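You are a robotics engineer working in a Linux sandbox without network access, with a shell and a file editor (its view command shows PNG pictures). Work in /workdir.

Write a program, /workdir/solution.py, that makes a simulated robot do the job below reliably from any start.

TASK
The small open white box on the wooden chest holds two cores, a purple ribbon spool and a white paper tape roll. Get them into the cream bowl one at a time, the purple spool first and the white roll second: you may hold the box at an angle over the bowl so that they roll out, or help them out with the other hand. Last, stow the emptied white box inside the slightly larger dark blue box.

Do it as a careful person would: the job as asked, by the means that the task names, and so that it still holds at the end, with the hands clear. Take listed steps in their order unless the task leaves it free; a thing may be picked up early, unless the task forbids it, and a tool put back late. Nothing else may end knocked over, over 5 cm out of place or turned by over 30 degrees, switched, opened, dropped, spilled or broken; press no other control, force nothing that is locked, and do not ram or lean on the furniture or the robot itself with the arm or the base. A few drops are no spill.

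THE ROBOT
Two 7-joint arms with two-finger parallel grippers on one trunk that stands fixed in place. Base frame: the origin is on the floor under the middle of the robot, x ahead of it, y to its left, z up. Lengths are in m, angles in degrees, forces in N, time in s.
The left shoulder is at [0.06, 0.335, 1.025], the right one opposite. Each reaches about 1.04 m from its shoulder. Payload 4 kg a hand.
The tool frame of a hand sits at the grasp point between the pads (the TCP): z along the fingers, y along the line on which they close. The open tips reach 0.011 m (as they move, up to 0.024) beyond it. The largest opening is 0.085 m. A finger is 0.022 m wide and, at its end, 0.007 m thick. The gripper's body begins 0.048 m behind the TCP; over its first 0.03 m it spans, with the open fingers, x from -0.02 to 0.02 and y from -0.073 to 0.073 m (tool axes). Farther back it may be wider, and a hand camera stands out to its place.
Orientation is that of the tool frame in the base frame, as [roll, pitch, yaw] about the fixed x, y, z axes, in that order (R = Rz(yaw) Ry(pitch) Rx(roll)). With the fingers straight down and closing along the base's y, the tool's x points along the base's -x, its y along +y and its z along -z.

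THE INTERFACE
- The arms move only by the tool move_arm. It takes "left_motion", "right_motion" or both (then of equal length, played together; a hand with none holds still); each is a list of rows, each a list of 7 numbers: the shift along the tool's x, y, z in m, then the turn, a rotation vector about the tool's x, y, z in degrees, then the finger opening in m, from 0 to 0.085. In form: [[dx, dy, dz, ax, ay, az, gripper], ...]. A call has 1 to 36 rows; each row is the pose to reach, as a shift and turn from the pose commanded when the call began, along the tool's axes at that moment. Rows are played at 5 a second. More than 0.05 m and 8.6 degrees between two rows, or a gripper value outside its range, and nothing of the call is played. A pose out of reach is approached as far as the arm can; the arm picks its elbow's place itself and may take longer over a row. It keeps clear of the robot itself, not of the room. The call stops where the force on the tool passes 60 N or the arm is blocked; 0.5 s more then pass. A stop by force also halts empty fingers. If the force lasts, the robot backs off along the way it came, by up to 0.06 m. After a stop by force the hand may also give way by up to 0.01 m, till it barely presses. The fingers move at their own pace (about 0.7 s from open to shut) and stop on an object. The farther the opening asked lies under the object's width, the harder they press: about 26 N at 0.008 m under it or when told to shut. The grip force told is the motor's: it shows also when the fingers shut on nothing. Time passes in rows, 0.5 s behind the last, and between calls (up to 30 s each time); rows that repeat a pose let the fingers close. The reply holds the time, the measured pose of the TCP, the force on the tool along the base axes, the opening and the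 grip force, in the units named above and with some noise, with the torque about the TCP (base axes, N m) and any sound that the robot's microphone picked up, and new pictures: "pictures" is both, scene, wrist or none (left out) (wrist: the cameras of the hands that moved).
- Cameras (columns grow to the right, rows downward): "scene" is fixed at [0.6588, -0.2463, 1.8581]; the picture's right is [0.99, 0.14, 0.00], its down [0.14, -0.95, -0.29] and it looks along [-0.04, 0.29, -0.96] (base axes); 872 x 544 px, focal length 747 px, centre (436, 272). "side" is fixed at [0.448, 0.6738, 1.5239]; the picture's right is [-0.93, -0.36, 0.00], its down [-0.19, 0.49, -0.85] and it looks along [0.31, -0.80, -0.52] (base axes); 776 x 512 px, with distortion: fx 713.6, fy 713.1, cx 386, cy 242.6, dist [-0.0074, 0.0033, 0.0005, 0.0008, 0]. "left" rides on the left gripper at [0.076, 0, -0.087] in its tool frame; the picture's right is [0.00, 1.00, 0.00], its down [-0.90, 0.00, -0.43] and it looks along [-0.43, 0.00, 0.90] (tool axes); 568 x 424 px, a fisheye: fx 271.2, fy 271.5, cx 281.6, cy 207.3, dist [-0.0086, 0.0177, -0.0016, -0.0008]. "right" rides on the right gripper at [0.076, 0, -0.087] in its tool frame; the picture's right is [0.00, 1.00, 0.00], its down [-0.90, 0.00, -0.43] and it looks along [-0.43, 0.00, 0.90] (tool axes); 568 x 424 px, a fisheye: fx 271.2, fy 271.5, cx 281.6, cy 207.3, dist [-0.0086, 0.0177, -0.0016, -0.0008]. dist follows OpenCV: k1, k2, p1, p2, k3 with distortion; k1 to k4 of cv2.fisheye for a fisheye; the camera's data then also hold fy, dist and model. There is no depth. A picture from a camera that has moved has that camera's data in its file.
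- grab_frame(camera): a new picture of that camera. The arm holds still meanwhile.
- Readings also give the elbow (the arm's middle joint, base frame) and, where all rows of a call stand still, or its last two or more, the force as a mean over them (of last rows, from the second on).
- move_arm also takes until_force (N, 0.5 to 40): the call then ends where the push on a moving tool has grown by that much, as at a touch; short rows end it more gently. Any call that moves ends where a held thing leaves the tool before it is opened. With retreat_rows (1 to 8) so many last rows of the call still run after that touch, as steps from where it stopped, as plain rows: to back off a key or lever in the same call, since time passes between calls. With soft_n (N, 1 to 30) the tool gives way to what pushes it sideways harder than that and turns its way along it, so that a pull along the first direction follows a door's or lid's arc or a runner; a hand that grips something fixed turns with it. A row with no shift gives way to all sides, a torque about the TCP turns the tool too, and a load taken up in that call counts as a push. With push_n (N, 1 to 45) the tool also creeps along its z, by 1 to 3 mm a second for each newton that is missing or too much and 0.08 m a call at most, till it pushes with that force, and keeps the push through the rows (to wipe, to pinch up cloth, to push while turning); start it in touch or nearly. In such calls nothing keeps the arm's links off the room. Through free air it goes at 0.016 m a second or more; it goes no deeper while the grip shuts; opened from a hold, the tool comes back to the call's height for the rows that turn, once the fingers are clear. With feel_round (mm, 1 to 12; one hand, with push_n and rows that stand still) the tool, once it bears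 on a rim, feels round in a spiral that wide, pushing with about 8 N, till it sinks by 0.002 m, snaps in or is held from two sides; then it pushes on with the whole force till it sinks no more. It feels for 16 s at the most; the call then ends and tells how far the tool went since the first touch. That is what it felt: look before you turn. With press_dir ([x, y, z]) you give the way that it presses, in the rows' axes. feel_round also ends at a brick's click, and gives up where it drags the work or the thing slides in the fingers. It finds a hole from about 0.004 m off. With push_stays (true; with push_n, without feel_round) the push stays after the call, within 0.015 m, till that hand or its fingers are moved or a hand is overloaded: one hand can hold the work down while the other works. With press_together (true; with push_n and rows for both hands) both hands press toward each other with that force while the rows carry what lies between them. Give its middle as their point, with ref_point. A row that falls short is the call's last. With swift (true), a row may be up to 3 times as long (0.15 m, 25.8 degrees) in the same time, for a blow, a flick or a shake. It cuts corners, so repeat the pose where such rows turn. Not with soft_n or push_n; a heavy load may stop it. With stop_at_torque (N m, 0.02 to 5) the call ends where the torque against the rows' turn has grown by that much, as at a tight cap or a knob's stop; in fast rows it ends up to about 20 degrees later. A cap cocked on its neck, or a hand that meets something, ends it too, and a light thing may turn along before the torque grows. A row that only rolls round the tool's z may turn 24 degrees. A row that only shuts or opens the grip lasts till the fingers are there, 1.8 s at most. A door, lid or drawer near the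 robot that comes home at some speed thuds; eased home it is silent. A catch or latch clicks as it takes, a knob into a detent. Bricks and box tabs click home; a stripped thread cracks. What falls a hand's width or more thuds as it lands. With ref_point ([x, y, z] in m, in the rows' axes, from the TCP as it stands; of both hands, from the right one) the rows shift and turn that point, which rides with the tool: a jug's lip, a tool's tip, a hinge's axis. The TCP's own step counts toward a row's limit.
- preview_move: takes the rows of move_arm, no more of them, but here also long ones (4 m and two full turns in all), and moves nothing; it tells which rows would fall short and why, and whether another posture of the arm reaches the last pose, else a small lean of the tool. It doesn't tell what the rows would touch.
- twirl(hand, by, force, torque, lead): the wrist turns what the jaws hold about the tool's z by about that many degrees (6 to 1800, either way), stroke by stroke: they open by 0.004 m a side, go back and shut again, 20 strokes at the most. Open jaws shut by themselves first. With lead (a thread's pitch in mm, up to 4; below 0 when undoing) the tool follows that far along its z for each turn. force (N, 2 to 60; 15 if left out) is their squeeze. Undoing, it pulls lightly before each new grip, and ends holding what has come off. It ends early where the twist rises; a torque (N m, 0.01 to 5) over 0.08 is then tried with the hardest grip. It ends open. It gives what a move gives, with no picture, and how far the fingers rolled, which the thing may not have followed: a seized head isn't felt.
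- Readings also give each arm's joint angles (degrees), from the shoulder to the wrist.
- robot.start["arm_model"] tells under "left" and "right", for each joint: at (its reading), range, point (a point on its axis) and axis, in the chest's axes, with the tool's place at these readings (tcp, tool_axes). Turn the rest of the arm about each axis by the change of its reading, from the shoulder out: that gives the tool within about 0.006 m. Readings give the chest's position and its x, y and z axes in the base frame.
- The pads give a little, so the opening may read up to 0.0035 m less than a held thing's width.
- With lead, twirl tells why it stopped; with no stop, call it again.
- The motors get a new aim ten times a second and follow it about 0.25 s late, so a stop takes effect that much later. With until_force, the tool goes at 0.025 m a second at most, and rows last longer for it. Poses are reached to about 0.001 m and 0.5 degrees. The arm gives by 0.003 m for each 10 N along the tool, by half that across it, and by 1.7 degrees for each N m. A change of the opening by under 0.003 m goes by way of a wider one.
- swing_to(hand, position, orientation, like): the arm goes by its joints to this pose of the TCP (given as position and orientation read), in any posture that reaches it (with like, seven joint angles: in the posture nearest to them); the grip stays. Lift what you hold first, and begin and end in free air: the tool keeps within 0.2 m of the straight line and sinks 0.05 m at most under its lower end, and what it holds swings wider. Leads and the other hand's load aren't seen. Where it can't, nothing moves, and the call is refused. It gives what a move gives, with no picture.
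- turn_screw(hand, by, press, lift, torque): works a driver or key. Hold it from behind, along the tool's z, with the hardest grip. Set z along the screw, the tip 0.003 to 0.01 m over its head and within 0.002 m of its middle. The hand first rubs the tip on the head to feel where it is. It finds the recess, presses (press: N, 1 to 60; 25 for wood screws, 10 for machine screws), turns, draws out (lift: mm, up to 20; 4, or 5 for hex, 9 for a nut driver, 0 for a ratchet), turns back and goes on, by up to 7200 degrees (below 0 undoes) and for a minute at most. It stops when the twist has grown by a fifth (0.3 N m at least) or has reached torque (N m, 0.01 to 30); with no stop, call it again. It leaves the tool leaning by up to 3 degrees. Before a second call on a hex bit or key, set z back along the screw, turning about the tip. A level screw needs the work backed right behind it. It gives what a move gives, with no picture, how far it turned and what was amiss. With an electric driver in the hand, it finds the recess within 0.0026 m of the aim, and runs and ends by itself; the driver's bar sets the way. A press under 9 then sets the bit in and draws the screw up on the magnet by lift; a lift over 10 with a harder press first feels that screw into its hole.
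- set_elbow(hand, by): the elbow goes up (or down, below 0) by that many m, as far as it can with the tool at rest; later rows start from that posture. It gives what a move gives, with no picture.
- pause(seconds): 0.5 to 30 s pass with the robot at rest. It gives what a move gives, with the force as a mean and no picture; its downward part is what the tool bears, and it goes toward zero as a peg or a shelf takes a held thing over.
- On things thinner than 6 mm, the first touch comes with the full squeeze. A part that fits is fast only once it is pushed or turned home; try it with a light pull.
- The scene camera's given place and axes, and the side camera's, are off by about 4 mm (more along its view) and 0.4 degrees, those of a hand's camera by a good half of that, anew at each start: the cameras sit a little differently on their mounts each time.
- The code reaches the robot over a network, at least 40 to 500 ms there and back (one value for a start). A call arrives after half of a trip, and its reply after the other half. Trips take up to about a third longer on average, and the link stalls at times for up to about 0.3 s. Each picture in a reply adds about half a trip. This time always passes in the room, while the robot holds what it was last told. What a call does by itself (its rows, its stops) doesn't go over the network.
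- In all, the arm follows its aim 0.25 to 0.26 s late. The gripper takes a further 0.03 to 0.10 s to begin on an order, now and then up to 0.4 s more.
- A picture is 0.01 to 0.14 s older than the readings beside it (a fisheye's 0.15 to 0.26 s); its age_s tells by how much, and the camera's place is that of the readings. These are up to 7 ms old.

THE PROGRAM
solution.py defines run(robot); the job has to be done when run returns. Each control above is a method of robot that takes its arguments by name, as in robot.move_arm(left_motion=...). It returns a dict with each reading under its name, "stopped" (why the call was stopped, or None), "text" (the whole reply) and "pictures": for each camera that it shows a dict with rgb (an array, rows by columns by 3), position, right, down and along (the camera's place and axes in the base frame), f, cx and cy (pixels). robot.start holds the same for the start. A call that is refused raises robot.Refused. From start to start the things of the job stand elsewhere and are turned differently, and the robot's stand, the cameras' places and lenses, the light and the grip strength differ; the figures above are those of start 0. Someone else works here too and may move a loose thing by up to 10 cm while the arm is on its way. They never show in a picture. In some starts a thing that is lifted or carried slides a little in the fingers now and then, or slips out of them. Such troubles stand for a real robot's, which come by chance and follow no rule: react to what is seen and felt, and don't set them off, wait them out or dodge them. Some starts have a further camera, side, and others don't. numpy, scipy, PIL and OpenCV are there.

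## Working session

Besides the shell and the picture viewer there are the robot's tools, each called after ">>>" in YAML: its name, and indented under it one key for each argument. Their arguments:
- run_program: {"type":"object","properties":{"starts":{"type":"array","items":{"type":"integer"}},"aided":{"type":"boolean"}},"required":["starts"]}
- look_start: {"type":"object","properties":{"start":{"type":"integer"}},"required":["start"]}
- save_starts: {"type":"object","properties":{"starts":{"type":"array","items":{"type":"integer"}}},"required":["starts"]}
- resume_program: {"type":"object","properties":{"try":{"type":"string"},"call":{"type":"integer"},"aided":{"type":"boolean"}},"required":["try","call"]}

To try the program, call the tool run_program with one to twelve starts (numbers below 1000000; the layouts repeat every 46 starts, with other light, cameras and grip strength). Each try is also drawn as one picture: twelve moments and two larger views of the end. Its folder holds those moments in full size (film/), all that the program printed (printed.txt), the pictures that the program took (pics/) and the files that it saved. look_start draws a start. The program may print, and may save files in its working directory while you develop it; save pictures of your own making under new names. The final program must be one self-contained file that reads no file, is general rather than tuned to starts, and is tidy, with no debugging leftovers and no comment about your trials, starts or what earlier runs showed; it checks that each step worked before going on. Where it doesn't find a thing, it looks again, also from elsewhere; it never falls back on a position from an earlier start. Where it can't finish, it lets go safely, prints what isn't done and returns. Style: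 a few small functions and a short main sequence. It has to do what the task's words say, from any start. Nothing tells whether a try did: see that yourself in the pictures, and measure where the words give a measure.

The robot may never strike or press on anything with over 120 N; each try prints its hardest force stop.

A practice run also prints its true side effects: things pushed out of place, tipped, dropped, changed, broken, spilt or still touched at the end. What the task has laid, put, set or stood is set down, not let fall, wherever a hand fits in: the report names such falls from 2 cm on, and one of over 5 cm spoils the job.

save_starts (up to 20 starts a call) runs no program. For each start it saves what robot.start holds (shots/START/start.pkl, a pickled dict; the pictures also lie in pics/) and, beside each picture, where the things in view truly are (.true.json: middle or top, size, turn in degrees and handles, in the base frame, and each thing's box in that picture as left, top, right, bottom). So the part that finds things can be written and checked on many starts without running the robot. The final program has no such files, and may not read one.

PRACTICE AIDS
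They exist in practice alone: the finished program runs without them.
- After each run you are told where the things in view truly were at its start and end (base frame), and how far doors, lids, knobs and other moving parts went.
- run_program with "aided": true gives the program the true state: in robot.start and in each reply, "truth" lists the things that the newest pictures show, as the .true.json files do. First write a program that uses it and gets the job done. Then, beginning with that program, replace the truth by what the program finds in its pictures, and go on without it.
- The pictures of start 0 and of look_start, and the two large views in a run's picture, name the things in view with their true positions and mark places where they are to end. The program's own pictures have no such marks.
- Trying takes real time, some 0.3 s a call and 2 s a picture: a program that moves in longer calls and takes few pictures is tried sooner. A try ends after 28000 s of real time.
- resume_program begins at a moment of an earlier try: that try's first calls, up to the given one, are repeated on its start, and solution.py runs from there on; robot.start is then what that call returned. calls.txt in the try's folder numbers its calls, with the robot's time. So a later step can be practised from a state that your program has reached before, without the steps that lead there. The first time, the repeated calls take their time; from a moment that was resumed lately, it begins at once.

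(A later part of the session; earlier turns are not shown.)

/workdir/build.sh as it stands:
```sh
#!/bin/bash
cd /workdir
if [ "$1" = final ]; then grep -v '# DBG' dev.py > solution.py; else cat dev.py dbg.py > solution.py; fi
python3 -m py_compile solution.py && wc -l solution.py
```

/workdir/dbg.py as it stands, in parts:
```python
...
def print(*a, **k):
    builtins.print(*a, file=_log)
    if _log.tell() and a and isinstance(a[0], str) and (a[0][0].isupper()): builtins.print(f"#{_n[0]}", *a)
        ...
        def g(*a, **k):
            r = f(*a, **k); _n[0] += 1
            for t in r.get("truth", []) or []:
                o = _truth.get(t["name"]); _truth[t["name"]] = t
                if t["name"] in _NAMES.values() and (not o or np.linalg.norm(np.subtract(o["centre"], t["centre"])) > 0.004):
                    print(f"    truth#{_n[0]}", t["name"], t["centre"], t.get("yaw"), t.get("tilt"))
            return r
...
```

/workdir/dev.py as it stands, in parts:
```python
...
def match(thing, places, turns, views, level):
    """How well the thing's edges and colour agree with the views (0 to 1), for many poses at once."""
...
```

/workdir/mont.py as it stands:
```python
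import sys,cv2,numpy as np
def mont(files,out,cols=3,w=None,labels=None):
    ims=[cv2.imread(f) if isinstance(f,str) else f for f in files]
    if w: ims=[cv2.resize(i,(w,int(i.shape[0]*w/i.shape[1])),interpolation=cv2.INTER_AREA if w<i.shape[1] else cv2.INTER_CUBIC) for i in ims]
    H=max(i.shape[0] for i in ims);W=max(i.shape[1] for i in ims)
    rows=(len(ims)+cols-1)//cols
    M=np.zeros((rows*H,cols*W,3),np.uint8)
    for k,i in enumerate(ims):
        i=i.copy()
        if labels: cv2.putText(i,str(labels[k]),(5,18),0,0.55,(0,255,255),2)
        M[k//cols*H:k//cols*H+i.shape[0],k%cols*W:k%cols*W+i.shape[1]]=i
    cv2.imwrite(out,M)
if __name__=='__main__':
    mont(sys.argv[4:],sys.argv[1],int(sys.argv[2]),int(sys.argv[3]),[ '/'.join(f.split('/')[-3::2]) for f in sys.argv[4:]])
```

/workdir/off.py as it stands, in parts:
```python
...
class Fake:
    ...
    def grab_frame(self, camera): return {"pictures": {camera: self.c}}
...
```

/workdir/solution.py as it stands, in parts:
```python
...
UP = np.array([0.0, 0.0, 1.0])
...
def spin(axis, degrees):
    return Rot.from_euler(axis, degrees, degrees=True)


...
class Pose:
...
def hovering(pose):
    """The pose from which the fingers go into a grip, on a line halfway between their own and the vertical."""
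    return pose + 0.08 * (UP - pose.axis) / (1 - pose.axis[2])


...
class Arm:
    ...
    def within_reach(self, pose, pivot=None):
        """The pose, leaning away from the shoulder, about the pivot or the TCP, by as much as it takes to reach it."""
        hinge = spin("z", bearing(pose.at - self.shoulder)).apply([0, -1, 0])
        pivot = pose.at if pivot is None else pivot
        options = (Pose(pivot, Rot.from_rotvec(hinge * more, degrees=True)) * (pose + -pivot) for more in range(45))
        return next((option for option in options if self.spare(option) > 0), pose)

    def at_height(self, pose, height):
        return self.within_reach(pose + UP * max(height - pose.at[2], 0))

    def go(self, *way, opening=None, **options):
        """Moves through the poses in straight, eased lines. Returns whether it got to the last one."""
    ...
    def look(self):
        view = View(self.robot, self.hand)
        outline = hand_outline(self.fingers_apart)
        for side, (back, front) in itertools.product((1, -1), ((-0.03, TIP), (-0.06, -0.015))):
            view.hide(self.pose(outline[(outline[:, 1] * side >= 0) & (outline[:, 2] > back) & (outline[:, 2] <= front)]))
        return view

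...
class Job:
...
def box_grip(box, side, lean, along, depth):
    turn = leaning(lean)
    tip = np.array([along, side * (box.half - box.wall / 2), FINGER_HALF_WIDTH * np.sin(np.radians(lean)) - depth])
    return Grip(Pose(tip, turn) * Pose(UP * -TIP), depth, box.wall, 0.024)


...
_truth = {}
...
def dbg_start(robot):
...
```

>>> resume_program:
  try: "020_start92"
  call: 62
  aided: true

```text
start 92: the program ran to its end; ended at 190 s after 18 calls; force stops 0; side effects: white box is still touched; picture: runs/022_start92/film.png
truly, at the start (base frame, m): purple ribbon spool middle [0.667, 0.127, 0.88], turned 180.0 degrees; scrap bowl middle [0.599, -0.077, 0.888], turned -5.0 degrees; white tape roll middle [0.618, 0.078, 0.872], turned 180.0 degrees; small white gift box middle [0.64, 0.1, 0.894], turned 180.0 degrees; small blue gift box middle [0.839, -0.076, 0.911], turned 49.0 degrees; red wrapping cloth middle [0.704, -0.353, 0.863], its own corners [[0.544, -0.186, 0.862], [0.54, -0.49, 0.866], [0.846, -0.507, 0.864], [0.851, -0.202, 0.863]], 100% lying open; felted pressing board middle [0.703, -0.35, 0.856], turned -90.0 degrees
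truly, at the end (base frame, m): purple ribbon spool middle [0.619, -0.093, 0.88], turned -141.0 degrees; scrap bowl middle [0.596, -0.075, 0.888], turned -5.0 degrees; white tape roll middle [0.578, -0.058, 0.872], turned 155.0 degrees; small white gift box middle [0.639, 0.106, 1.014], turned -178.0 degrees; small blue gift box middle [0.839, -0.076, 0.911], turned 49.0 degrees; heat press power key middle [0.618, 0.3, 0.88], slid to -0.0 (shut 0.0, open 0.002); heat press middle [0.788, 0.43, 0.945], turned -90.0 degrees; top paper chest drawer middle [0.735, 0.07, 0.731], slid to 0.0 (shut 0.0, open 0.453); heat press lid middle [0.813, 0.49, 1.16], turned to 54.9 degrees (shut 0.0, open 55.0); heat press cord middle [0.949, 0.231, 0.866]
truly, parts that move: heat press power key slides from 0 (shut) to 2 (open) mm: -0 at the start, -0 to -0 on the way, -0 at the end; top paper chest drawer slides from 0 (shut) to 453 (open) mm: 0 at the start, 0 to 0 on the way, 0 at the end; heat press lid turns from 0 (shut) to 55 (open) degrees: 54.9 at the start, 54.9 to 54.9 on the way, 54.9 at the end; second paper chest drawer slides from 0 (shut) to 453 (open) mm: 0 at the start, 0 to 0 on the way, 0 at the end; iron heat dial turns from 0 (shut) to 270 (open) degrees: 0 at the start, 0 to 0 on the way, 0 at the end
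#3 Step 1 [0.631 0.158 0.963] 0.0026 [0.642, 0.101, 0.919] -179.0 1
#6 Step 2 [0.631 0.158 0.987] 0.0033 [0.642, 0.109, 0.912] -177.0 10
#9 Step 3 [0.629 0.157 1.012] 0.0033 [0.639, 0.108, 0.937] -177.0 9
#12 Step 4 [0.63  0.158 1.036] 0.0033 [0.64, 0.108, 0.963] -178.0 9
#15 Step 5 [0.631 0.158 1.061] 0.0026 [0.641, 0.108, 0.988] -178.0 9
#18 Step 6 [0.629 0.157 1.087] 0.0026 [0.639, 0.106, 1.014] -178.0 8
```

```bash
cd /workdir; cat > t15.py <<'E'
import sys,re,glob,numpy as np
for d in sorted(sum([glob.glob(f'/workdir/runs/{a}_*') for a in sys.argv[1:]],[]), key=lambda d:(d.split('_start')[0],int(d.split('start')[-1]))):
    L=open(d+'/log.txt').read().split('\n'); out=[]; tcp=None; box=None; g=''
    arr=lambda s: np.array([float(x) for x in s.split()])
    for l in L:
        if l.startswith('stow'): g=re.sub(r"np.float64\([^)]*\), |array.*\]\), |[()']","",l[5:])
        m=re.match(r'mv#\d+ t\S+ \w \[([^\]]*)\].* o(\S+) g(\S+)',l)
        if m:
            tcp=arr(m[1])
            if box is not None and float(m[3])>15: d0=np.linalg.norm(box-tcp); box=None; out.append(f'| g{m[3]}')
        m=re.match(r'\s+fit#\d+ pick/confirm white box v\S+ \[([^\]]*)\]',l)
        if m: box=arr(m[1])
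        m=re.match(r'\s+fit#\d+ stow/measure_load white box v\S+ \[([^\]]*)\]',l)
        if m: out.append(f'{1000*(np.linalg.norm(arr(m[1])-tcp)-d0):.0f}')
    print(d.split('/')[-1],g,*out)
E
python3 t15.py 012 013 015 018 020 021
```

```text
012_start0 right, 1, 25, 0.032, 37 | g20.9 0 2
012_start1 left, -1, 31, 0.032, 22 | g31.7 -3 -3
012_start12 right, -1, 22, 0.032, 34 | g26.5 -2 1
012_start22 left, 1, 61, 0.02, 20 | g17.6 -1 -1
013_start2 right, 1, 55, 0.032, 33 | g19.8 7 -0
013_start3 right, 1, 28, 0.032, 35 | g22.7 -1 -0
013_start4 left, -1, 49, 0.032, 26 | g34.3 -1 -6 0
013_start5 right, -1, 31, 0.032, 43 | g31.7 4 1
013_start6 left, -1, 40, 0.032, 35 | g24.5 7 8
013_start7 left, 1, 58, 0.028, 25 | g37.4 7 4
013_start8 right, 1, 28, 0.032, 35 | g39.7 2 2
013_start9 right, -1, 34, 0.032, 37 | g22.8 4 5
013_start10 left, -1, 46, 0.032, 22 | g33.6 0 -2
013_start11 left, -1, 52, 0.032, 18 | g30.7 3 3
013_start13 right, 1, 37, 0.032, 37 | g17.8 3 5
013_start14 left, 1, 46, 0.032, 21 | g15.8 3 4
015_start15 left, 1, 31, 0.032, 27 | g31.2 2 1
015_start16 left, 1, 40, 0.032, 25 | g32.2 -1 0 1 1 | g32.4 -0 -1
015_start17 left, -1, 28, 0.032, 18 | g23.4 -1 -0
015_start18 left, 1, 34, 0.032, 16 | g36.0 -3 -2
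015_start19 left, 1, 43, 0.032, 22 | g25.5 -0 -1
015_start20 right, 1, 49, 0.032, 34 | g23.1 6 6
015_start21 right, -1, 34, 0.032, 33 | g23.4 8 9
015_start23 right, -1, 37, 0.032, 35 | g31.1 5 8
015_start24 right, 1, 25, 0.032, 44 | g36.9 | g37.3 4 6
015_start25 right, 1, 31, 0.032, 33 | g20.8 0 2
015_start26 right, 1, 16, 0.032, 34 | g26.4 3 3
015_start27 right, 1, 55, 0.032, 37 | g36.4 2 7
018_start28 right, -1, 34, 0.032, 40 | g37.6 -2 -2
018_start29 right, 1, 40, 0.032, 33 | g30.6 -1 -3
018_start30 left, -1, 55, 0.032, 23 | g21.5 -2 -0
018_start31 right, 1, 22, 0.032, 35 | g22.4 2 1
018_start32 right, -1, 49, 0.032, 35 | g25.1 -1 -1
018_start33 right, -1, 31, 0.032, 38 | g20.6 3 4
018_start34 left, 1, 46, 0.032, 32 | g31.5 2 3
018_start35 left, -1, 40, 0.032, 22 | g18.9 9 7
018_start55 right, -1, 34, 0.032, 36 | g15.7 -1 -1
018_start57 left, -1, 52, 0.032, 17 | g31.9 0 1
018_start62 left, 1, 37, 0.032, 24 | g36.6 8 8
018_start73 right, 1, 52, 0.032, 38 | g22.1 1 0
020_start92 right, 1, 25, 0.032, 48 | g28.4 | g28.4 4 4
020_start93 left, -1, 28, 0.032, 22 | g25.3 -2 -3
020_start94 right, 1, 55, 0.032, 33 | g20.2 -1 -0
020_start95 right, 1, 28, 0.032, 56 | g38.2 | g38.2 | g38.6 -0 -3
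020_start96 right, 1, 49, 0.032, 33 | g23.7 4 3
020_start97 right, -1, 37, 0.032, 42 | g28.6 5 6
020_start98 left, -1, 37, 0.032, 35 | g38.8 -1 -2
020_start99 left, 1, 58, 0.028, 24 | g23.5 4 -1
020_start100 right, 1, 28, 0.032, 33 | g34.1 -2 -2
020_start101 right, -1, 34, 0.032, 36 | g39.3 -2 1
020_start102 left, -1, 46, 0.032, 22 | g23.2 2 3
020_start103 left, -1, 52, 0.032, 17 | g30.2 -1 -1
021_start24 left, -1, 40, 0.032, 26 | g37.3 4 11
021_start92 left, -1, 37, 0.032, 22 | g28.6 -0 -0
021_start95 right, -1, 40, 0.032, 35 | g38.2 7 6
```

```bash
cd /workdir; cat runs/022_start92/log.txt | cut -c1-200 | head -24; ls runs/022_start92/pics/*.png | tail -12; python3 mont.py v/a.png 2 640 $(ls runs/022_start92/pics/*right.png | tail -6 | head -2)
```

```text
    truth#1 purple ribbon spool [0.619, -0.093, 0.88] -141.0 0
    truth#1 scrap bowl [0.596, -0.075, 0.888] -5.0 0
    truth#1 white tape roll [0.578, -0.058, 0.872] 155.0 0
    truth#1 small white gift box [0.642, 0.101, 0.919] -179.0 1
    truth#1 small blue gift box [0.839, -0.076, 0.911] 49.0 5
mv#1 t175.0 r [0.631 0.158 0.963] e[1 1 1] 0.3 F[0.3, 0.9, -0.3] o0.0026 g27.7 j4:42 
Step 1 [0.631 0.158 0.963] 0.0026 [0.642, 0.101, 0.919] -179.0 1
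    truth#4 small white gift box [0.642, 0.11, 0.912] -177.0 10
mv#4 t177.6 r [0.631 0.158 0.987] e[1 1 0] 0.3 F[-0.5, -1.0, -0.2] o0.0033 g28.6 j4:38 
Step 2 [0.631 0.158 0.987] 0.0033 [0.642, 0.109, 0.912] -177.0 10
    truth#7 small white gift box [0.639, 0.108, 0.937] -177.0 10
mv#7 t180.1 r [0.629 0.157 1.012] e[-1  0  0] 0.3 F[0.0, 0.0, 0.2] o0.0033 g28.5 j4:34 
Step 3 [0.629 0.157 1.012] 0.0033 [0.639, 0.108, 0.937] -177.0 9
    truth#10 small white gift box [0.64, 0.109, 0.962] -178.0 9
mv#10 t182.7 r [0.63  0.158 1.036] e[ 0  1 -1] 0.3 F[-0.3, 0.2, -0.5] o0.0033 g28.4 j4:28 
Step 4 [0.63  0.158 1.036] 0.0033 [0.64, 0.108, 0.963] -178.0 9
    truth#13 small white gift box [0.641, 0.108, 0.987] -178.0 9
mv#13 t185.2 r [0.631 0.158 1.061] e[ 1  1 -1] 0.3 F[0.2, 0.2, -1.3] o0.0026 g28.1 j4:19 
Step 5 [0.631 0.158 1.061] 0.0026 [0.641, 0.108, 0.988] -178.0 9
    truth#16 small white gift box [0.639, 0.106, 1.014] -178.0 8
mv#16 t188.3 r [0.629 0.157 1.087] e[-1  0  0] 0.4 F[0.6, 0.3, -0.9] o0.0026 g28.3 j4:2 
Step 6 [0.629 0.157 1.087] 0.0026 [0.639, 0.106, 1.014] -178.0 8
runs/022_start92/pics/085_right.png
runs/022_start92/pics/086_scene.png
runs/022_start92/pics/088_right.png
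runs/022_start92/pics/089_scene.png
runs/022_start92/pics/091_right.png
runs/022_start92/pics/092_scene.png
runs/022_start92/pics/094_right.png
runs/022_start92/pics/095_scene.png
runs/022_start92/pics/097_right.png
runs/022_start92/pics/098_scene.png
runs/022_start92/pics/100_right.png
runs/022_start92/pics/101_scene.png
```

View /workdir/v/a.png

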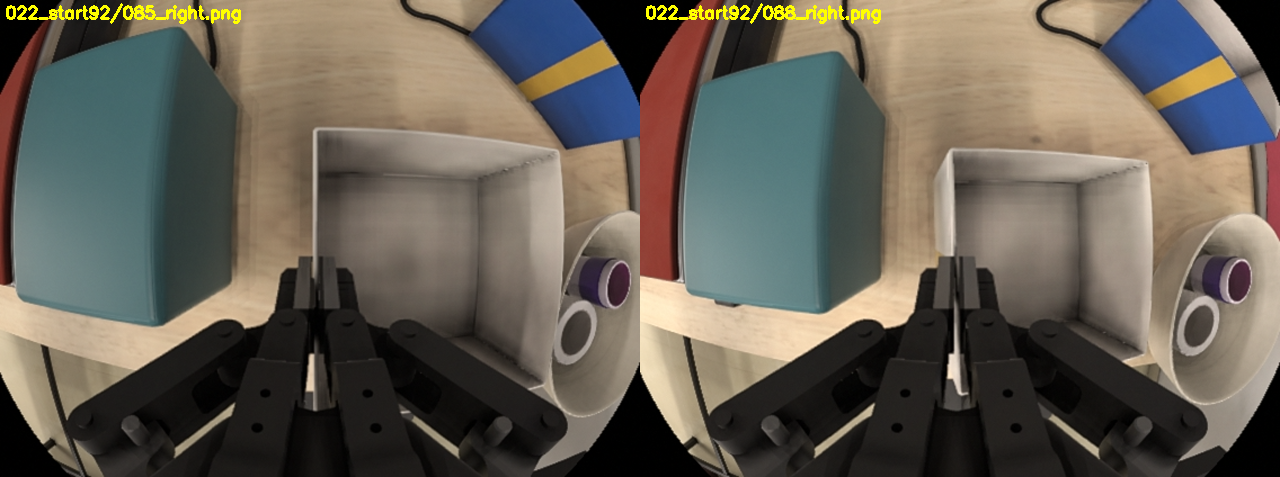

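```bash
cd /workdir; ./build.sh; cat >> solution.py <<'E'

def run(robot):
    dbg_start(robot)
    job = Job(robot); arm = job.arms[1]; arm.opening = 0.024
    def true_box():
        robot.grab_frame(camera="right")
        t = _truth["small white gift box"]
        return t, Pose(np.array(t["centre"]) + UP * 0.0435, spin("z", (t["yaw"] + 45) % 90 - 45))
    for k, (side, lean) in enumerate([(1, 25), (1, 40), (1, 25), (-1, 25), (1, 28), (1, 40), (1, 25), (1, 16), (1, 28), (1, 25), (1, 31), (1, 25)]):
        t, box = true_box()
        pinch = box * box_grip(job.white, side, lean, 0, 0.032).pose
        arm.go(hovering(pinch), opening=0.024); arm.go(pinch); arm.go(arm.aim, opening=0)
        o = arm.fingers_apart
        arm.go(arm.at_height(arm.aim, 1.05))
        u, _ = true_box()
        print("Lift", k, side, lean, t["centre"], o, arm.fingers_apart, "slid", round(arm.pose.at[2] - pinch.at[2] - u["centre"][2] + t["centre"][2], 3), u["tilt"])
        if arm.fingers_apart > 0.001:
            back = pinch + np.array([0.64 - t["centre"][0], 0.1 - t["centre"][1], 0])
            arm.go(back + UP * 0.04); arm.go(back, until_force=3)
        arm.go(arm.aim, opening=0.02); arm.go(arm.at_height(arm.aim, 1.03))
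E
```

```text
794 solution.py
```

>>> resume_program:
  try: "020_start92"
  call: 59
  aided: true

```text
start 92: the program ran to its end; ended at 372 s after 116 calls; force stops 2, the hardest at 60 N; side effects: none; picture: runs/023_start92/film.png
truly, at the start (base frame, m): purple ribbon spool middle [0.667, 0.127, 0.88], turned 180.0 degrees; scrap bowl middle [0.599, -0.077, 0.888], turned -5.0 degrees; white tape roll middle [0.618, 0.078, 0.872], turned 180.0 degrees; small white gift box middle [0.64, 0.1, 0.894], turned 180.0 degrees; small blue gift box middle [0.839, -0.076, 0.911], turned 49.0 degrees; red wrapping cloth middle [0.704, -0.353, 0.863], its own corners [[0.544, -0.186, 0.862], [0.54, -0.49, 0.866], [0.846, -0.507, 0.864], [0.851, -0.202, 0.863]], 100% lying open; felted pressing board middle [0.703, -0.35, 0.856], turned -90.0 degrees
truly, at the end (base frame, m): purple ribbon spool middle [0.619, -0.093, 0.88], turned -141.0 degrees; scrap bowl middle [0.596, -0.075, 0.888], turned -5.0 degrees; white tape roll middle [0.578, -0.058, 0.872], turned 155.0 degrees; small white gift box middle [0.641, 0.099, 0.894], turned 176.0 degrees; small blue gift box middle [0.839, -0.076, 0.911], turned 49.0 degrees; heat press power key middle [0.618, 0.3, 0.88], slid to -0.0 (shut 0.0, open 0.002); heat press middle [0.788, 0.43, 0.945], turned -90.0 degrees; top paper chest drawer middle [0.735, 0.07, 0.731], slid to 0.0 (shut 0.0, open 0.453); heat press cord middle [0.949, 0.231, 0.866]; heat press lid middle [0.813, 0.49, 1.16], turned to 55.0 degrees (shut 0.0, open 55.0); iron cord middle [0.927, -0.109, 0.867]; heat press plug middle [1.088, 0.17, 0.98], turned -90.0 degrees
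truly, parts that move: heat press power key slides from 0 (shut) to 2 (open) mm: -0 at the start, -0 to -0 on the way, -0 at the end; top paper chest drawer slides from 0 (shut) to 453 (open) mm: 0 at the start, 0 to 0 on the way, 0 at the end; heat press lid turns from 0 (shut) to 55 (open) degrees: 54.9 at the start, 54.9 to 55 on the way, 55 at the end; second paper chest drawer slides from 0 (shut) to 453 (open) mm: 0 at the start, 0 to 0 on the way, 0 at the end; iron heat dial turns from 0 (shut) to 270 (open) degrees: 0 at the start, 0 to 0 on the way, 0 at the end
#6 Lift 0 1 25 [0.64, 0.1, 0.894] 0.0028 0.0 slid 0.119 0
#14 Lift 1 1 40 [0.638, 0.14, 0.894] 0.0002 0.0002 slid 0.12 0
#22 Lift 2 1 25 [0.638, 0.14, 0.894] 0.029 0.029 slid 0.117 0
#32 Lift 3 -1 25 [0.638, 0.14, 0.894] 0.0027 0.0027 slid 0.001 0
#42 Lift 4 1 28 [0.64, 0.099, 0.894] 0.0026 0.0026 slid 0.008 1
#52 Lift 5 1 40 [0.641, 0.1, 0.894] 0.0028 0.0028 slid 0.001 0
#62 Lift 6 1 25 [0.643, 0.101, 0.894] 0.0028 0.0028 slid 0.001 4
#72 Lift 7 1 16 [0.641, 0.101, 0.894] 0.0029 0.0029 slid 0.011 10
#82 Lift 8 1 28 [0.637, 0.101, 0.894] 0.0029 0.0029 slid 0.001 1
#92 Lift 9 1 25 [0.639, 0.101, 0.894] 0.003 0.003 slid 0.003 3
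#102 Lift 10 1 31 [0.639, 0.101, 0.894] 0.003 0.003 slid 0.007 0
#112 Lift 11 1 25 [0.637, 0.1, 0.894] 0.0029 0.0029 slid 0.01 3
```

```bash
cd /workdir; for s in 96 101 94; do echo == $s; sed -n '/pick\/confirm white box/,$p' runs/020_start$s/log.txt | cut -c1-150 | tail -n +3 | grep -v 'measure_load' | uniq; done; python3 summ.py 021 019 | cut -c1-100
```

```text
== 96
mv#61 t162.4 r [0.63  0.109 0.93 ] e[ 0  0 -1] 0.1 F[-0.1, 0.4, 0.3] o0.0238 g0.0 j4:79 4
mv#62 t164.2 r [0.63  0.109 0.93 ] e[0 0 0] 0.2 F[-0.1, 0.0, -0.2] o0.0024 g23.7 j4:79 
mv#63 t169.0 r [ 0.886 -0.084  1.078] e[0 1 1] 0.4 F[-0.1, 1.1, -0.1] o0.0024 g23.2 j4:25 
  fit#64 stow/confirm blue box v0.58 [ 0.921 -0.038  0.909] tilt 2.4 yaw 50 
mv#65 t172.8 r [ 0.862 -0.     1.062] e[-1  1  0] 0.1 F[-0.4, -0.6, 0.0] o0.0024 g23.5 j4:32 
mv#67 t175.1 r [8.650e-01 1.000e-03 1.059e+00] e[0 1 0] 0.3 F[-0.2, -0.3, 0.0] o0.0024 g23.8 j4:32 
mv#68 t180.6 r [ 0.878 -0.009  0.954] e[-1  2  8] 0.6 F[-0.5, 0.6, 1.7] o0.0024 g24.1 j4:31 3 stopped in row 10 (right hand): the force on the tool ch
short [-0.     0.002 -0.003]
mv#70 t182.3 r [ 0.878 -0.01   0.954] e[ 0 -1  0] 0.0 F[-0.4, -0.3, 0.4] o0.0058 g0.1 j4:31 
mv#71 t184.2 r [ 0.877 -0.009  1.015] e[ 0 -1  0] 0.1 F[0.5, -0.6, -0.1] o0.0058 g0.1 j4:23 
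mv#72 t186.6 r [ 0.853 -0.036  1.076] e[0 0 0] 0.1 F[-0.2, -1.2, -0.6] o0.0851 g0.1 j4:31 
mv#74 t188.7 r [ 0.874 -0.094  1.075] e[ 0  0 -1] 0.2 F[0.5, -0.5, 0.8] o0.0851 g0.1 j4:30 
  fit#75 find/recognise white box v0.53 [ 0.909 -0.034  0.894] tilt 0.0 yaw -31 
  fit#75 find/recognise white box v0.59 [ 0.909 -0.038  0.908] tilt 1.6 yaw -32 
  fit#75 is_stowed/recognise blue box v0.60 [ 0.893 -0.041  0.9  ] tilt 3.1 yaw -33 
within [ 0.01   0.012 -0.016] 3.1
mv#76 t198.2 r [ 0.38  -0.302  1.152] e[0 0 2] 0.2 F[1.4, 0.0, 0.0] o0.0851 g0.1 j4:102 
Done.
== 101
mv#61 t155.9 r [0.629 0.043 0.931] e[-1  1  1] 0.5 F[0.1, 0.2, -0.1] o0.0243 g0.1 j4:81 4
mv#62 t157.6 r [0.629 0.043 0.931] e[-1  1  1] 0.3 F[0.4, 0.8, -0.2] o0.003 g39.3 j4:81 
mv#63 t161.6 r [ 0.814 -0.083  1.082] e[ 0 -1  0] 0.3 F[0.0, -0.3, -0.2] o0.003 g39.7 j4:50 
  fit#64 stow/confirm blue box v0.45 [ 0.893 -0.079  0.908] tilt 5.6 yaw 16 
mv#65 t165.5 r [ 0.881 -0.135  1.064] e[0 1 0] 0.1 F[0.2, 0.0, -0.7] o0.003 g39.8 j4:34 
mv#67 t167.6 r [ 0.881 -0.136  1.069] e[1 0 0] 0.3 F[-0.6, 0.4, -0.9] o0.003 g39.5 j4:36 
mv#68 t172.8 r [ 0.885 -0.12   0.972] e[-2  1 17] 0.3 F[-0.2, 0.4, 0.1] o0.003 g39.6 j4:48 3 stopped in row 9 (right hand): the force on the tool chan
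short [-0.001  0.001  0.006]
mv#70 t174.5 r [ 0.885 -0.121  0.972] e[ 0 -1  0] 0.5 F[0.2, 0.3, -0.5] o0.006 g0.1 j4:48 
mv#71 t176.3 r [ 0.883 -0.122  1.016] e[ 1 -1  1] 0.3 F[0.8, 0.4, 1.0] o0.006 g0.1 j4:44 
mv#72 t178.2 r [ 0.825 -0.059  1.082] e[-1 -3  0] 0.3 F[0.3, 0.0, -0.6] o0.0846 g0.1 j4:29 
mv#74 t180.1 r [ 0.846 -0.119  1.083] e[ 0 -2  1] 0.4 F[0.6, -0.4, -0.6] o0.0846 g0.1 j4:27 
  fit#75 find/recognise white box v0.40 [ 0.877 -0.093  0.894] tilt 0.0 yaw 34 
  fit#75 find/recognise white box v0.53 [ 0.866 -0.089  0.913] tilt 13.0 yaw 33 
  fit#75 is_stowed/recognise blue box v0.54 [ 0.869 -0.085  0.906] tilt 4.3 yaw 31 
within [-0.014  0.002 -0.005] 13.6
mv#76 t188.8 r [ 0.38  -0.3    1.148] e[ 0  1 -2] 0.2 F[0.2, -0.5, 1.0] o0.0846 g0.1 j4:103 
Done.
== 94
mv#61 t162.6 r [0.636 0.11  0.928] e[-1  2  1] 0.2 F[0.2, 0.4, -0.1] o0.0241 g0.0 j4:85 4
mv#62 t164.3 r [0.636 0.11  0.928] e[-1  1  0] 0.1 F[0.3, 0.6, 0.5] o0.0027 g20.2 j4:85 
mv#63 t168.8 r [ 0.9   -0.04   1.075] e[ 1 -2  0] 0.4 F[0.1, 0.0, -1.0] o0.0027 g20.8 j4:46 
  fit#64 stow/confirm blue box v0.49 [ 0.944 -0.014  0.907] tilt 3.2 yaw 28 
mv#65 t172.7 r [0.914 0.046 1.059] e[1 1 0] 0.3 F[-0.6, -0.1, -0.5] o0.0027 g20.7 j4:30 
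mv#67 t174.9 r [0.913 0.048 1.056] e[0 0 0] 0.1 F[0.1, 0.5, -0.9] o0.0027 g21.0 j4:31 
mv#68 t180.3 r [0.923 0.031 0.953] e[ 1 -1  8] 0.4 F[0.2, -0.4, 0.4] o0.0027 g20.6 j4:40 3 stopped in row 10 (right hand): the force on the tool chang
short [ 0.001 -0.001 -0.004]
mv#70 t182.0 r [0.923 0.032 0.953] e[0 1 0] 0.1 F[0.3, 0.5, 0.5] o0.0063 g0.1 j4:40 
mv#71 t183.9 r [0.921 0.034 1.016] e[-1  1  1] 0.0 F[0.4, 0.2, -1.1] o0.0061 g0.0 j4:35 
mv#72 t185.9 r [ 0.866 -0.019  1.07 ] e[ 0 -1 -1] 0.4 F[-0.6, 0.4, 0.1] o0.0848 g0.1 j4:34 
mv#74 t188.0 r [ 0.887 -0.076  1.07 ] e[1 0 0] 0.4 F[-0.6, 0.0, -0.4] o0.0848 g0.0 j4:33 
  fit#75 find/recognise white box v0.44 [ 0.936 -0.02   0.894] tilt 0.0 yaw 34 
  fit#75 find/recognise white box v0.68 [ 0.934 -0.012  0.919] tilt 5.6 yaw 35 
  fit#75 is_stowed/recognise blue box v0.68 [ 0.936 -0.015  0.907] tilt 2.2 yaw 38 
within [-0.002  0.005  0.003] 4.1
mv#76 t197.5 r [ 0.38  -0.302  1.149] e[ 0 -1 -1] 0.4 F[0.5, -0.3, 0.1] o0.0848 g0.1 j4:102 
Done.
019_start46 t248.4 blue 0mm/0° last#1 bowl 0mm tries 0 [-0.009  0.007 -0.005] 0.7 ['Test drop of whi
019_start47 t311.8 blue 35mm/25° last#106 bowl 0mm tries 0  ['Test drop of purple spool row 4 of 6 l
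019_start48 t292.2 blue 51mm/4° last#62 bowl 0mm tries 0  ['Test drop of purple spool row 2 of 13 tr
019_start49 t362.8 blue 0mm/0° last#1 bowl 0mm tries 0  ['Test drop of purple spool row 4 of 6 lift'
019_start50 t248.4 blue 10mm/-7° last#107 bowl 0mm tries 1 [ 0.003 -0.003 -0.005] 1.3 ['Test drop of
019_start51 t207.7 blue 1mm/-1° last#75 bowl 10mm tries 0 [-0.009 -0.006 -0.008] 2.0 ['Test drop of 
019_start52 t302.6 blue 0mm/0° last#1 bowl 0mm tries 1 [ 0.004  0.005 -0.008] 6.2 ['Test drop of pur
019_start53 t379.5 blue 12mm/5° last#61 bowl 8mm tries 0  ['Test drop of purple spool row 8 of 15 tr
019_start54 t246.9 blue 7mm/0° last#88 bowl 8mm tries 1 [-0.001 -0.    -0.008] 4.7 ['Test drop of pu
019_start56 t207.3 blue 0mm/0° last#1 bowl 0mm tries 0 [-0.006 -0.01   0.011] 13.1 ['Test drop of pu
019_start58 t261.6 blue 5mm/-2° last#100 bowl 0mm tries 1 [-0.007  0.006 -0.012] 2.2 ['Test drop of 
019_start59 t385.7 blue 0mm/0° last#1 bowl 0mm tries 0  ['Test drop of purple spool row 8 of 12 trav
021_start24 t201.3 blue 3mm/1° last#69 bowl 0mm tries 1 [-0.004  0.001 -0.011] 4.1 ['Done.']
021_start92 t204.8 blue 0mm/0° last#1 bowl 6mm tries 1 [ 0.003  0.005 -0.01 ] 3.7 ['Done.']
021_start95 t196.7 blue 3mm/-4° last#70 bowl 7mm tries 1 [-0.008  0.004 -0.008] 3.4 ['Done.']
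```

```bash
cd /workdir; cat rel.py; ls -d runs/01[467]_* runs/00[4-9]* runs/01[01]*; for d in runs/016_* runs/017_*; do echo $d; grep -v '^  fit' $d/log.txt | cut -c1-150 | head -50; done
```

```text
def tell(tag):
    w, b = _truth["small white gift box"], _truth["small blue gift box"]
    print("T", tag, w["centre"], w["yaw"], w["tilt"], "|", b["centre"], b["yaw"], b["tilt"])
def run(robot):
    dbg_start(robot)
    hand = min(("left", "right"), key=lambda h: robot.start[h + "_opening"])
    arm = Arm(robot, hand); arm.opening = 0
    arm.look(); tell("held")
    if "press" in STYLE:
        arm.go(arm.aim + UP * -0.012, until_force=3); tell("press %s" % np.round(arm.pose.at, 3))
    arm.go(arm.aim, opening=0.0065); tell("open")
    if "wait" in STYLE:
        robot.pause(seconds=3); tell("wait")
    arm.go(arm.within_reach(arm.aim + UP * 0.05)); tell("up")
    robot.pause(seconds=6); tell("end")
runs/004_start0
runs/004_start1
runs/004_start14
runs/004_start17
runs/004_start22
runs/004_start26
runs/004_start3
runs/004_start7
runs/005_start3
runs/006_start3
runs/007_start0
runs/008_start0
runs/008_start1
runs/009_start1
runs/010_start1
runs/011_start0
runs/014_start11
runs/016_start27
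runs/017_start11
runs/016_start27
    truth#1 purple ribbon spool [0.638, -0.095, 0.88] -126.0 0
    truth#1 scrap bowl [0.618, -0.079, 0.888] -84.0 0
    truth#1 white tape roll [0.598, -0.063, 0.872] 152.0 0
    truth#1 small white gift box [0.948, -0.037, 0.913] -140.0 9
    truth#1 small blue gift box [0.949, -0.035, 0.903] 40.0 0
T held [0.948, -0.037, 0.913] -140.0 9 | [0.949, -0.035, 0.903] 40.0 0
mv#2 t206.7 r [0.915 0.004 0.969] e[-1  3 11] 0.1 F[-1.3, 1.4, 1.8] o0.0028 g36.1 j4:25 3 stopped in row 2 (right hand): the force on the tool changed
T press [0.915 0.004 0.969] [0.947, -0.035, 0.912] -140.0 9 | [0.949, -0.035, 0.903] 40.0 0
    truth#3 small white gift box [0.949, -0.038, 0.909] -140.0 5
mv#3 t208.2 r [0.915 0.001 0.968] e[ 0 -3 -1] 0.4 F[0.2, 0.0, -0.5] o0.0057 g0.0 j4:24 
T open [0.949, -0.038, 0.909] -140.0 5 | [0.949, -0.035, 0.903] 42.0 0
    truth#4 small white gift box [0.948, -0.033, 0.905] -139.0 1
mv#4 t209.9 r [0.916 0.002 1.018] e[ 0 -1  0] 0.5 F[-0.3, 0.0, -0.1] o0.0057 g0.0 j4:21 
T up [0.948, -0.033, 0.905] -139.0 1 | [0.949, -0.034, 0.903] 42.0 0
T end [0.948, -0.033, 0.905] -139.0 1 | [0.949, -0.034, 0.903] 42.0 0
runs/017_start11
    truth#1 purple ribbon spool [0.644, -0.051, 0.88] 114.0 0
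    truth#1 scrap bowl [0.622, -0.035, 0.888] 5.0 0
    truth#1 white tape roll [0.597, -0.03, 0.872] -165.0 0
    truth#1 small white gift box [0.95, 0.02, 0.917] 142.0 12
    truth#1 small blue gift box [0.951, 0.018, 0.906] 143.0 1
T held [0.95, 0.02, 0.917] 142.0 12 | [0.951, 0.018, 0.906] 143.0 1
mv#2 t183.9 l [ 0.916 -0.018  0.958] e[-1 -1  9] 0.4 F[-0.4, -0.8, 0.7] o0.0027 g31.2 j4:32 3 stopped in row 2 (left hand): the force on the tool chan
T press [ 0.916 -0.018  0.958] [0.95, 0.02, 0.915] 142.0 11 | [0.951, 0.019, 0.905] 143.0 1
    truth#3 small white gift box [0.943, 0.029, 0.907] 145.0 2
    truth#3 small blue gift box [0.936, 0.028, 0.903] 149.0 0
mv#3 t185.3 l [ 0.916 -0.018  0.957] e[0 0 0] 1.0 F[0.0, -0.2, -0.9] o0.006 g1.0 j4:31 
T open [0.943, 0.029, 0.907] 145.0 2 | [0.936, 0.028, 0.903] 149.0 0
    truth#4 small white gift box [0.942, 0.022, 0.907] 144.0 0
    truth#4 small blue gift box [0.937, 0.022, 0.905] 146.0 1
mv#4 t186.8 l [ 0.918 -0.018  1.007] e[ 2  0 -1] 0.7 F[-0.1, -0.3, 0.0] o0.0058 g0.1 j4:24 
T up [0.942, 0.022, 0.907] 144.0 0 | [0.937, 0.022, 0.905] 146.0 1
T end [0.943, 0.022, 0.905] 146.0 2 | [0.936, 0.021, 0.904] 148.0 0
```

```bash
cd /workdir; cat > rel.py <<'E'

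def tell(tag):
    w, b = _truth["small white gift box"], _truth["small blue gift box"]
    print("T", tag, w["centre"], w["yaw"], w["tilt"], "|", b["centre"], b["yaw"], b["tilt"])
def run(robot):
    dbg_start(robot)
    hand = min(("left", "right"), key=lambda h: robot.start[h + "_opening"])
    arm = Arm(robot, hand); arm.opening = 0
    arm.look(); tell("held")
    arm.go(arm.aim, opening=0.0065); tell("open")
    arm.go(arm.within_reach(arm.aim + UP * 0.06)); tell("up")
    for k in range(16):
        robot.pause(seconds=0.5 if k < 6 else 4); tell(k)
    arm.look()
E
./build.sh; cat rel.py >> solution.py
```

```text
794 solution.py
```

>>> resume_program:
  try: "020_start96"
  call: 69
  aided: true

```text
start 96: the program ran to its end; ended at 239 s after 20 calls; force stops 0; side effects: blue box was pushed out of place; picture: runs/024_start96/film.png
truly, at the start (base frame, m): purple ribbon spool middle [0.667, 0.077, 0.88], turned 180.0 degrees; scrap bowl middle [0.694, -0.123, 0.888], turned -3.0 degrees; white tape roll middle [0.618, 0.028, 0.872], turned 180.0 degrees; small white gift box middle [0.64, 0.05, 0.894], turned 180.0 degrees; small blue gift box middle [0.922, -0.037, 0.908], turned -130.0 degrees; heat press power key middle [0.618, 0.25, 0.88], slid to -0.0 (shut 0.0, open 0.002)
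truly, at the end (base frame, m): purple ribbon spool middle [0.704, -0.14, 0.88], turned -136.0 degrees; scrap bowl middle [0.684, -0.122, 0.888], turned -3.0 degrees; white tape roll middle [0.658, -0.12, 0.872], turned 171.0 degrees; small white gift box middle [0.88, -0.053, 0.906], turned -125.0 degrees; small blue gift box middle [0.867, -0.055, 0.905], turned -126.0 degrees; iron cord middle [0.926, -0.159, 0.864]; heat press plug middle [1.088, 0.12, 0.98], turned -90.0 degrees; heat press cord middle [0.949, 0.181, 0.866]; iron plug middle [1.088, -0.2, 0.98], turned -90.0 degrees; top paper chest drawer middle [0.735, 0.02, 0.731], slid to 0.0 (shut 0.0, open 0.453); heat press power key middle [0.618, 0.25, 0.88], slid to -0.0 (shut 0.0, open 0.002); heat press middle [0.788, 0.38, 0.945], turned -90.0 degrees
truly, parts that move: heat press power key slides from 0 (shut) to 2 (open) mm: -0 at the start, -0 to -0 on the way, -0 at the end; top paper chest drawer slides from 0 (shut) to 453 (open) mm: 0 at the start, 0 to 0 on the way, 0 at the end; heat press lid turns from 0 (shut) to 55 (open) degrees: 54.9 at the start, 54.9 to 54.9 on the way, 54.9 at the end; second paper chest drawer slides from 0 (shut) to 453 (open) mm: 0 at the start, 0 to 0 on the way, 0 at the end
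#1 T held [0.925, -0.038, 0.911] -131.0 6 | [0.919, -0.039, 0.906] -129.0 1
#2 T open [0.923, -0.039, 0.909] -131.0 3 | [0.913, -0.04, 0.906] -130.0 1
#3 T up [0.918, -0.042, 0.906] -131.0 0 | [0.907, -0.043, 0.905] -130.0 1
#4 T 0 [0.877, -0.055, 0.906] -127.0 0 | [0.865, -0.056, 0.905] -126.0 1
#5 T 1 [0.88, -0.053, 0.906] -125.0 0 | [0.867, -0.055, 0.905] -126.0 1
#6 T 2 [0.88, -0.053, 0.906] -125.0 0 | [0.867, -0.055, 0.905] -126.0 1
#7 T 3 [0.88, -0.053, 0.906] -125.0 0 | [0.867, -0.055, 0.905] -126.0 1
#8 T 4 [0.88, -0.053, 0.906] -125.0 0 | [0.867, -0.055, 0.905] -126.0 1
#9 T 5 [0.88, -0.053, 0.906] -125.0 0 | [0.867, -0.055, 0.905] -126.0 1
#10 T 6 [0.88, -0.053, 0.906] -125.0 0 | [0.867, -0.055, 0.905] -126.0 1
#11 T 7 [0.88, -0.053, 0.906] -125.0 0 | [0.867, -0.055, 0.905] -126.0 1
#12 T 8 [0.88, -0.053, 0.906] -125.0 0 | [0.867, -0.055, 0.905] -126.0 1
#13 T 9 [0.88, -0.053, 0.906] -125.0 0 | [0.867, -0.055, 0.905] -126.0 1
#14 T 10 [0.88, -0.053, 0.906] -125.0 0 | [0.867, -0.055, 0.905] -126.0 1
#15 T 11 [0.88, -0.053, 0.906] -125.0 0 | [0.867, -0.055, 0.905] -126.0 1
#16 T 12 [0.88, -0.053, 0.906] -125.0 0 | [0.867, -0.055, 0.905] -126.0 1
#17 T 13 [0.88, -0.053, 0.906] -125.0 0 | [0.867, -0.055, 0.905] -126.0 1
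#18 T 14 [0.88, -0.053, 0.906] -125.0 0 | [0.867, -0.055, 0.905] -126.0 1
#19 T 15 [0.88, -0.053, 0.906] -125.0 0 | [0.867, -0.055, 0.905] -126.0 1
```

```bash
cd /workdir; cat > t16.py <<'E'
import sys,re,glob,numpy as np
for d in sorted(sum([glob.glob(f'/workdir/runs/{a}_*') for a in sys.argv[1:]],[]), key=lambda d:int(d.split('start')[-1])%46):
    L=open(d+'/log.txt').read().split('\n')
    T={int(l.split()[0]):float(l.split()[1]) for l in open(d+'/calls.txt') if l[0].isdigit()}
    rel=None; last=0; b=[]
    for l in L:
        m=re.match(r'mv#(\d+)',l)
        if m: last=int(m[1])
        if l.startswith('short'): rel=last
        m=re.match(r'\s+truth#(\d+) small blue gift box (\[.*\]) (\S+) (\S+)',l)
        if m: b.append((int(m[1]),np.array(eval(m[2])),float(m[3]),float(m[4])))
    if not rel or not b: continue
    print(d.split('/')[-1][:3],int(d.split('start')[-1])%46,f'tilt{b[0][3]:.0f} z{b[0][1][2]}',' '.join(f"{T.get(n,0)-T[rel]:.0f}s:{1000*np.linalg.norm((c-b[0][1])[:2]):.0f}/{(y-b[0][2]+180)%360-180:.0f}" for n,c,y,t in b[1:]))
E
python3 t16.py 012 013 015 018 019 021; python3 mont.py v/a.png 2 640 $(ls runs/020_start96/pics/*right.png | tail -7 | head -1) $(ls runs/020_start96/pics/*right.png | tail -3 | head -1) $(ls runs/024_start96/pics/*right.png | tail -1) $(ls runs/020_start96/pics/*scene.png | head -1)
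```

```text
012 0 tilt5 z0.911 
021 0 tilt5 z0.911 
012 1 tilt3 z0.907 2s:1/2
013 2 tilt3 z0.907 0s:4/1 2s:1/5 3s:6/7
013 3 tilt11 z0.916 
021 3 tilt11 z0.916 0s:3/-2 2s:3/-4
013 4 tilt2 z0.908 -10s:5/0 -8s:4/2 0s:4/3 2s:5/1
019 4 tilt2 z0.908 1s:3/3 3s:12/5 5s:10/-7
013 5 tilt2 z0.907 0s:5/0 2s:3/2
013 6 tilt2 z0.906 2s:2/1
019 6 tilt2 z0.906 
013 7 tilt1 z0.906 0s:11/2 1s:8/9
013 8 tilt4 z0.909 0s:0/1 2s:6/-2
019 8 tilt4 z0.909 0s:3/0 2s:7/0
013 9 tilt5 z0.91 0s:5/0 5s:8/5 6s:11/10
018 9 tilt5 z0.91 0s:4/1
013 10 tilt1 z0.906 2s:4/0
013 11 tilt1 z0.908 2s:7/1 4s:52/21 6s:48/17 6s:45/18 18s:40/17
018 11 tilt1 z0.908 2s:3/0 3s:7/6 5s:16/14 5s:14/12 7s:23/11
012 12 tilt14 z0.926 0s:2/-1
019 12 tilt14 z0.926 0s:5/-2
013 13 tilt2 z0.907 1s:1/-2
013 14 tilt1 z0.905 
015 15 tilt3 z0.907 
015 16 tilt3 z0.908 -101s:2/1 2s:5/0
018 16 tilt3 z0.908 
015 17 tilt13 z0.922 0s:4/0 2s:1/5
015 18 tilt5 z0.91 0s:5/0 2s:7/2
015 19 tilt2 z0.907 0s:6/1 0s:6/-2 3s:4/-5
015 20 tilt2 z0.907 2s:4/0 4s:11/-4
015 21 tilt3 z0.909 0s:5/0
012 22 tilt3 z0.907 
015 23 tilt6 z0.91 0s:5/0
015 24 tilt3 z0.908 0s:2/-1
021 24 tilt3 z0.908 0s:3/-1 2s:3/1
015 25 tilt4 z0.91 0s:5/0 2s:3/-1
015 26 tilt13 z0.918 2s:4/-3
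015 27 tilt1 z0.905 2s:10/1 4s:25/9
018 27 tilt1 z0.905 0s:3/1 1s:2/3
018 28 tilt3 z0.907 0s:2/0
018 29 tilt3 z0.908 0s:3/-1 7s:7/-2
018 30 tilt3 z0.908 0s:5/-2 1s:3/-4
018 31 tilt12 z0.921 0s:4/2
018 32 tilt2 z0.907 
018 33 tilt3 z0.909 0s:5/-1 2s:3/2
018 34 tilt2 z0.905 2s:5/1
018 35 tilt6 z0.912 0s:5/1 1s:3/3
```

View /workdir/v/a.png

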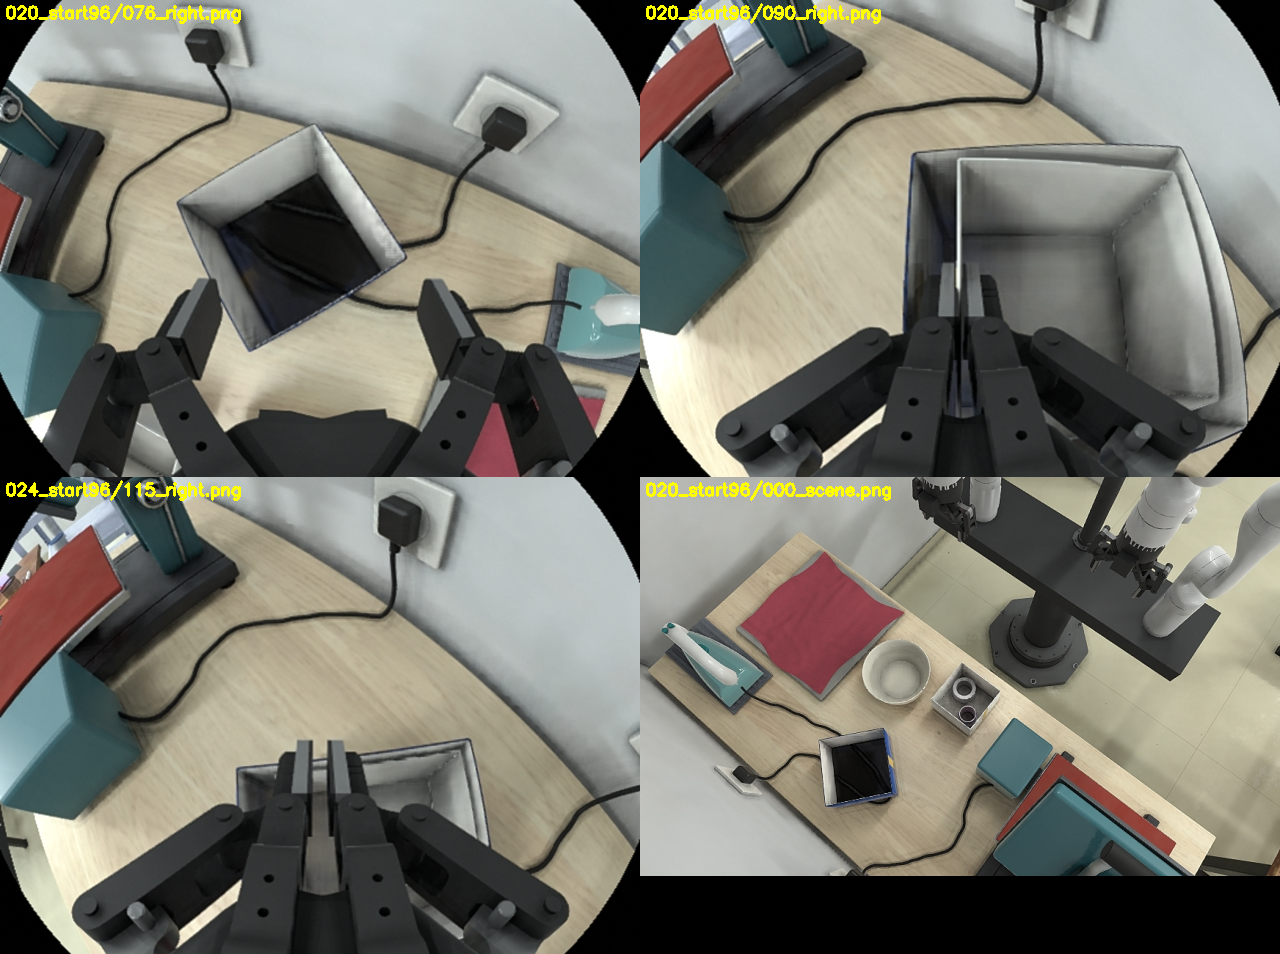

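```bash
cd /workdir; for d in runs/01[589]_* runs/021_*; do grep 'is_stowed/recognise' $d/log.txt | tail -1; done | sed 's/.*blue box v//; s/\[[^]]*\] tilt [0-9.]* yaw -*[0-9]* //' | tr '\n' ';'; echo; for d in runs/01[589]_* runs/021_*; do grep -B3 '^within' $d/log.txt | grep 'find/recognise white box' | awk '{print $5}' | tr '\n' '/'; echo -n ' '; done; echo; cat t12.py
```

```text
0.58 err [-1  1  0] tilt* 6 yawerr -0.7;0.68 err [ 0  5 -4] tilt* 5 yawerr 1.1;0.69 err [-1  0  6] tilt* 0 yawerr 0.3;0.69 err [1 3 3] tilt* 10 yawerr 0.6;0.63 err [ 1 -1  3] tilt* 0 yawerr -0.1;0.63 err [ 1  2 -1] tilt* 0 yawerr -0.6;0.62 err [-2  2 -2] tilt* 1 yawerr 0.2;0.71 err [-1  1  0] tilt* 5 yawerr 0.1;0.58 err [-1  4 -5] tilt* 1 yawerr -0.0;0.43 err [ 10  10 -17] tilt* 5 yawerr 2.4;0.61 err [ 2 -1  2] tilt* 0 yawerr 0.3;0.74 err [-2  1  0] tilt* 3 yawerr 0.1;0.71 err [2 3 2] tilt* 9 yawerr -0.0;0.25 err [-3  6 11] tilt* 0 yawerr -1.1;0.70 err [-3  2  6] tilt* 1 yawerr -0.2;0.60 err [ 2 -2 -4] tilt* 0 yawerr 0.8;0.71 err [ 4 -1  2] tilt* 0 yawerr -0.1;0.71 err [1 1 2] tilt* 0 yawerr 0.4;0.68 err [0 2 6] tilt* 1 yawerr 0.0;0.63 err [0 5 3] tilt* 12 yawerr -1.5;0.64 err [0 2 6] tilt* 0 yawerr 0.5;0.67 err [-2  4  9] tilt* 6 yawerr 0.2;0.67 err [-1  2  4] tilt* 10 yawerr -0.1;
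v0.39/v0.64/ v0.41/v0.65/ v0.32/v0.63/ v0.38/v0.66/ v0.40/v0.66/ v0.41/v0.70/ v0.42/v0.59/ v0.40/v0.59/ v0.43/v0.63/ v0.36/v0.69/ v0.36/v0.65/ v0.35/v0.66/ v0.37/v0.64/ v0.41/v0.69/ v0.41/v0.64/ v0.36/v0.67/ v0.38/v0.63/ v0.48/v0.68/ v0.35/v0.65/ v0.37/v0.64/ v0.40/v0.63/ v0.36/v0.49/ v0.40/v0.64/ v0.40/v0.68/ v0.32/v0.66/    v0.39/v0.69/ v0.50/v0.64/ v0.40/v0.63/  v0.41/v0.67/ v0.35/v0.63/ v0.31/v0.50/  v0.47/v0.62/ v0.45/v0.68/ v0.41/v0.66/ 
import glob,re,sys,numpy as np,collections
D=collections.defaultdict(list)
for f in sorted(sum([glob.glob(f'/workdir/runs/{a}_*/log.txt') for a in sys.argv[1:]],[])):
    last=None;k=0
    for l in open(f):
        m=re.match(r'\s+fit#(\d+) (\S+) (.*) v(\S+) \[.*\] tilt (\S+) yaw \S+ err \[\s*(\S+)\s+(\S+)\s+(\S+)\] tilt\* (\S+)',l)
        if not m: continue
        key=(m[1],m[2],m[3]); k=k+1 if key==last else 0; last=key
        e=np.array([int(m[i]) for i in (6,7,8)]); ok=np.abs(e[:2]).max()<(12 if 'survey' in m[2] else 7) and abs(e[2])<10 and abs((float(m[5])-float(m[9])+90)%180-90)<10
        D[(m[3],m[2].replace('/recognise',''),k,ok)].append((float(m[4]),f.split('/')[-2][:3]+'_'+f.split('start')[1].split('/')[0]+'#'+m[1]))
for k in sorted(D):
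    v=sorted(D[k]); a=np.array([x[0] for x in v])
    print(k,len(v),'min %.2f p10 %.2f med %.2f max %.2f'%(a[0],np.percentile(a,10),np.median(a),a[-1]), v[0][1] if k[3] else v[-1][1])
```

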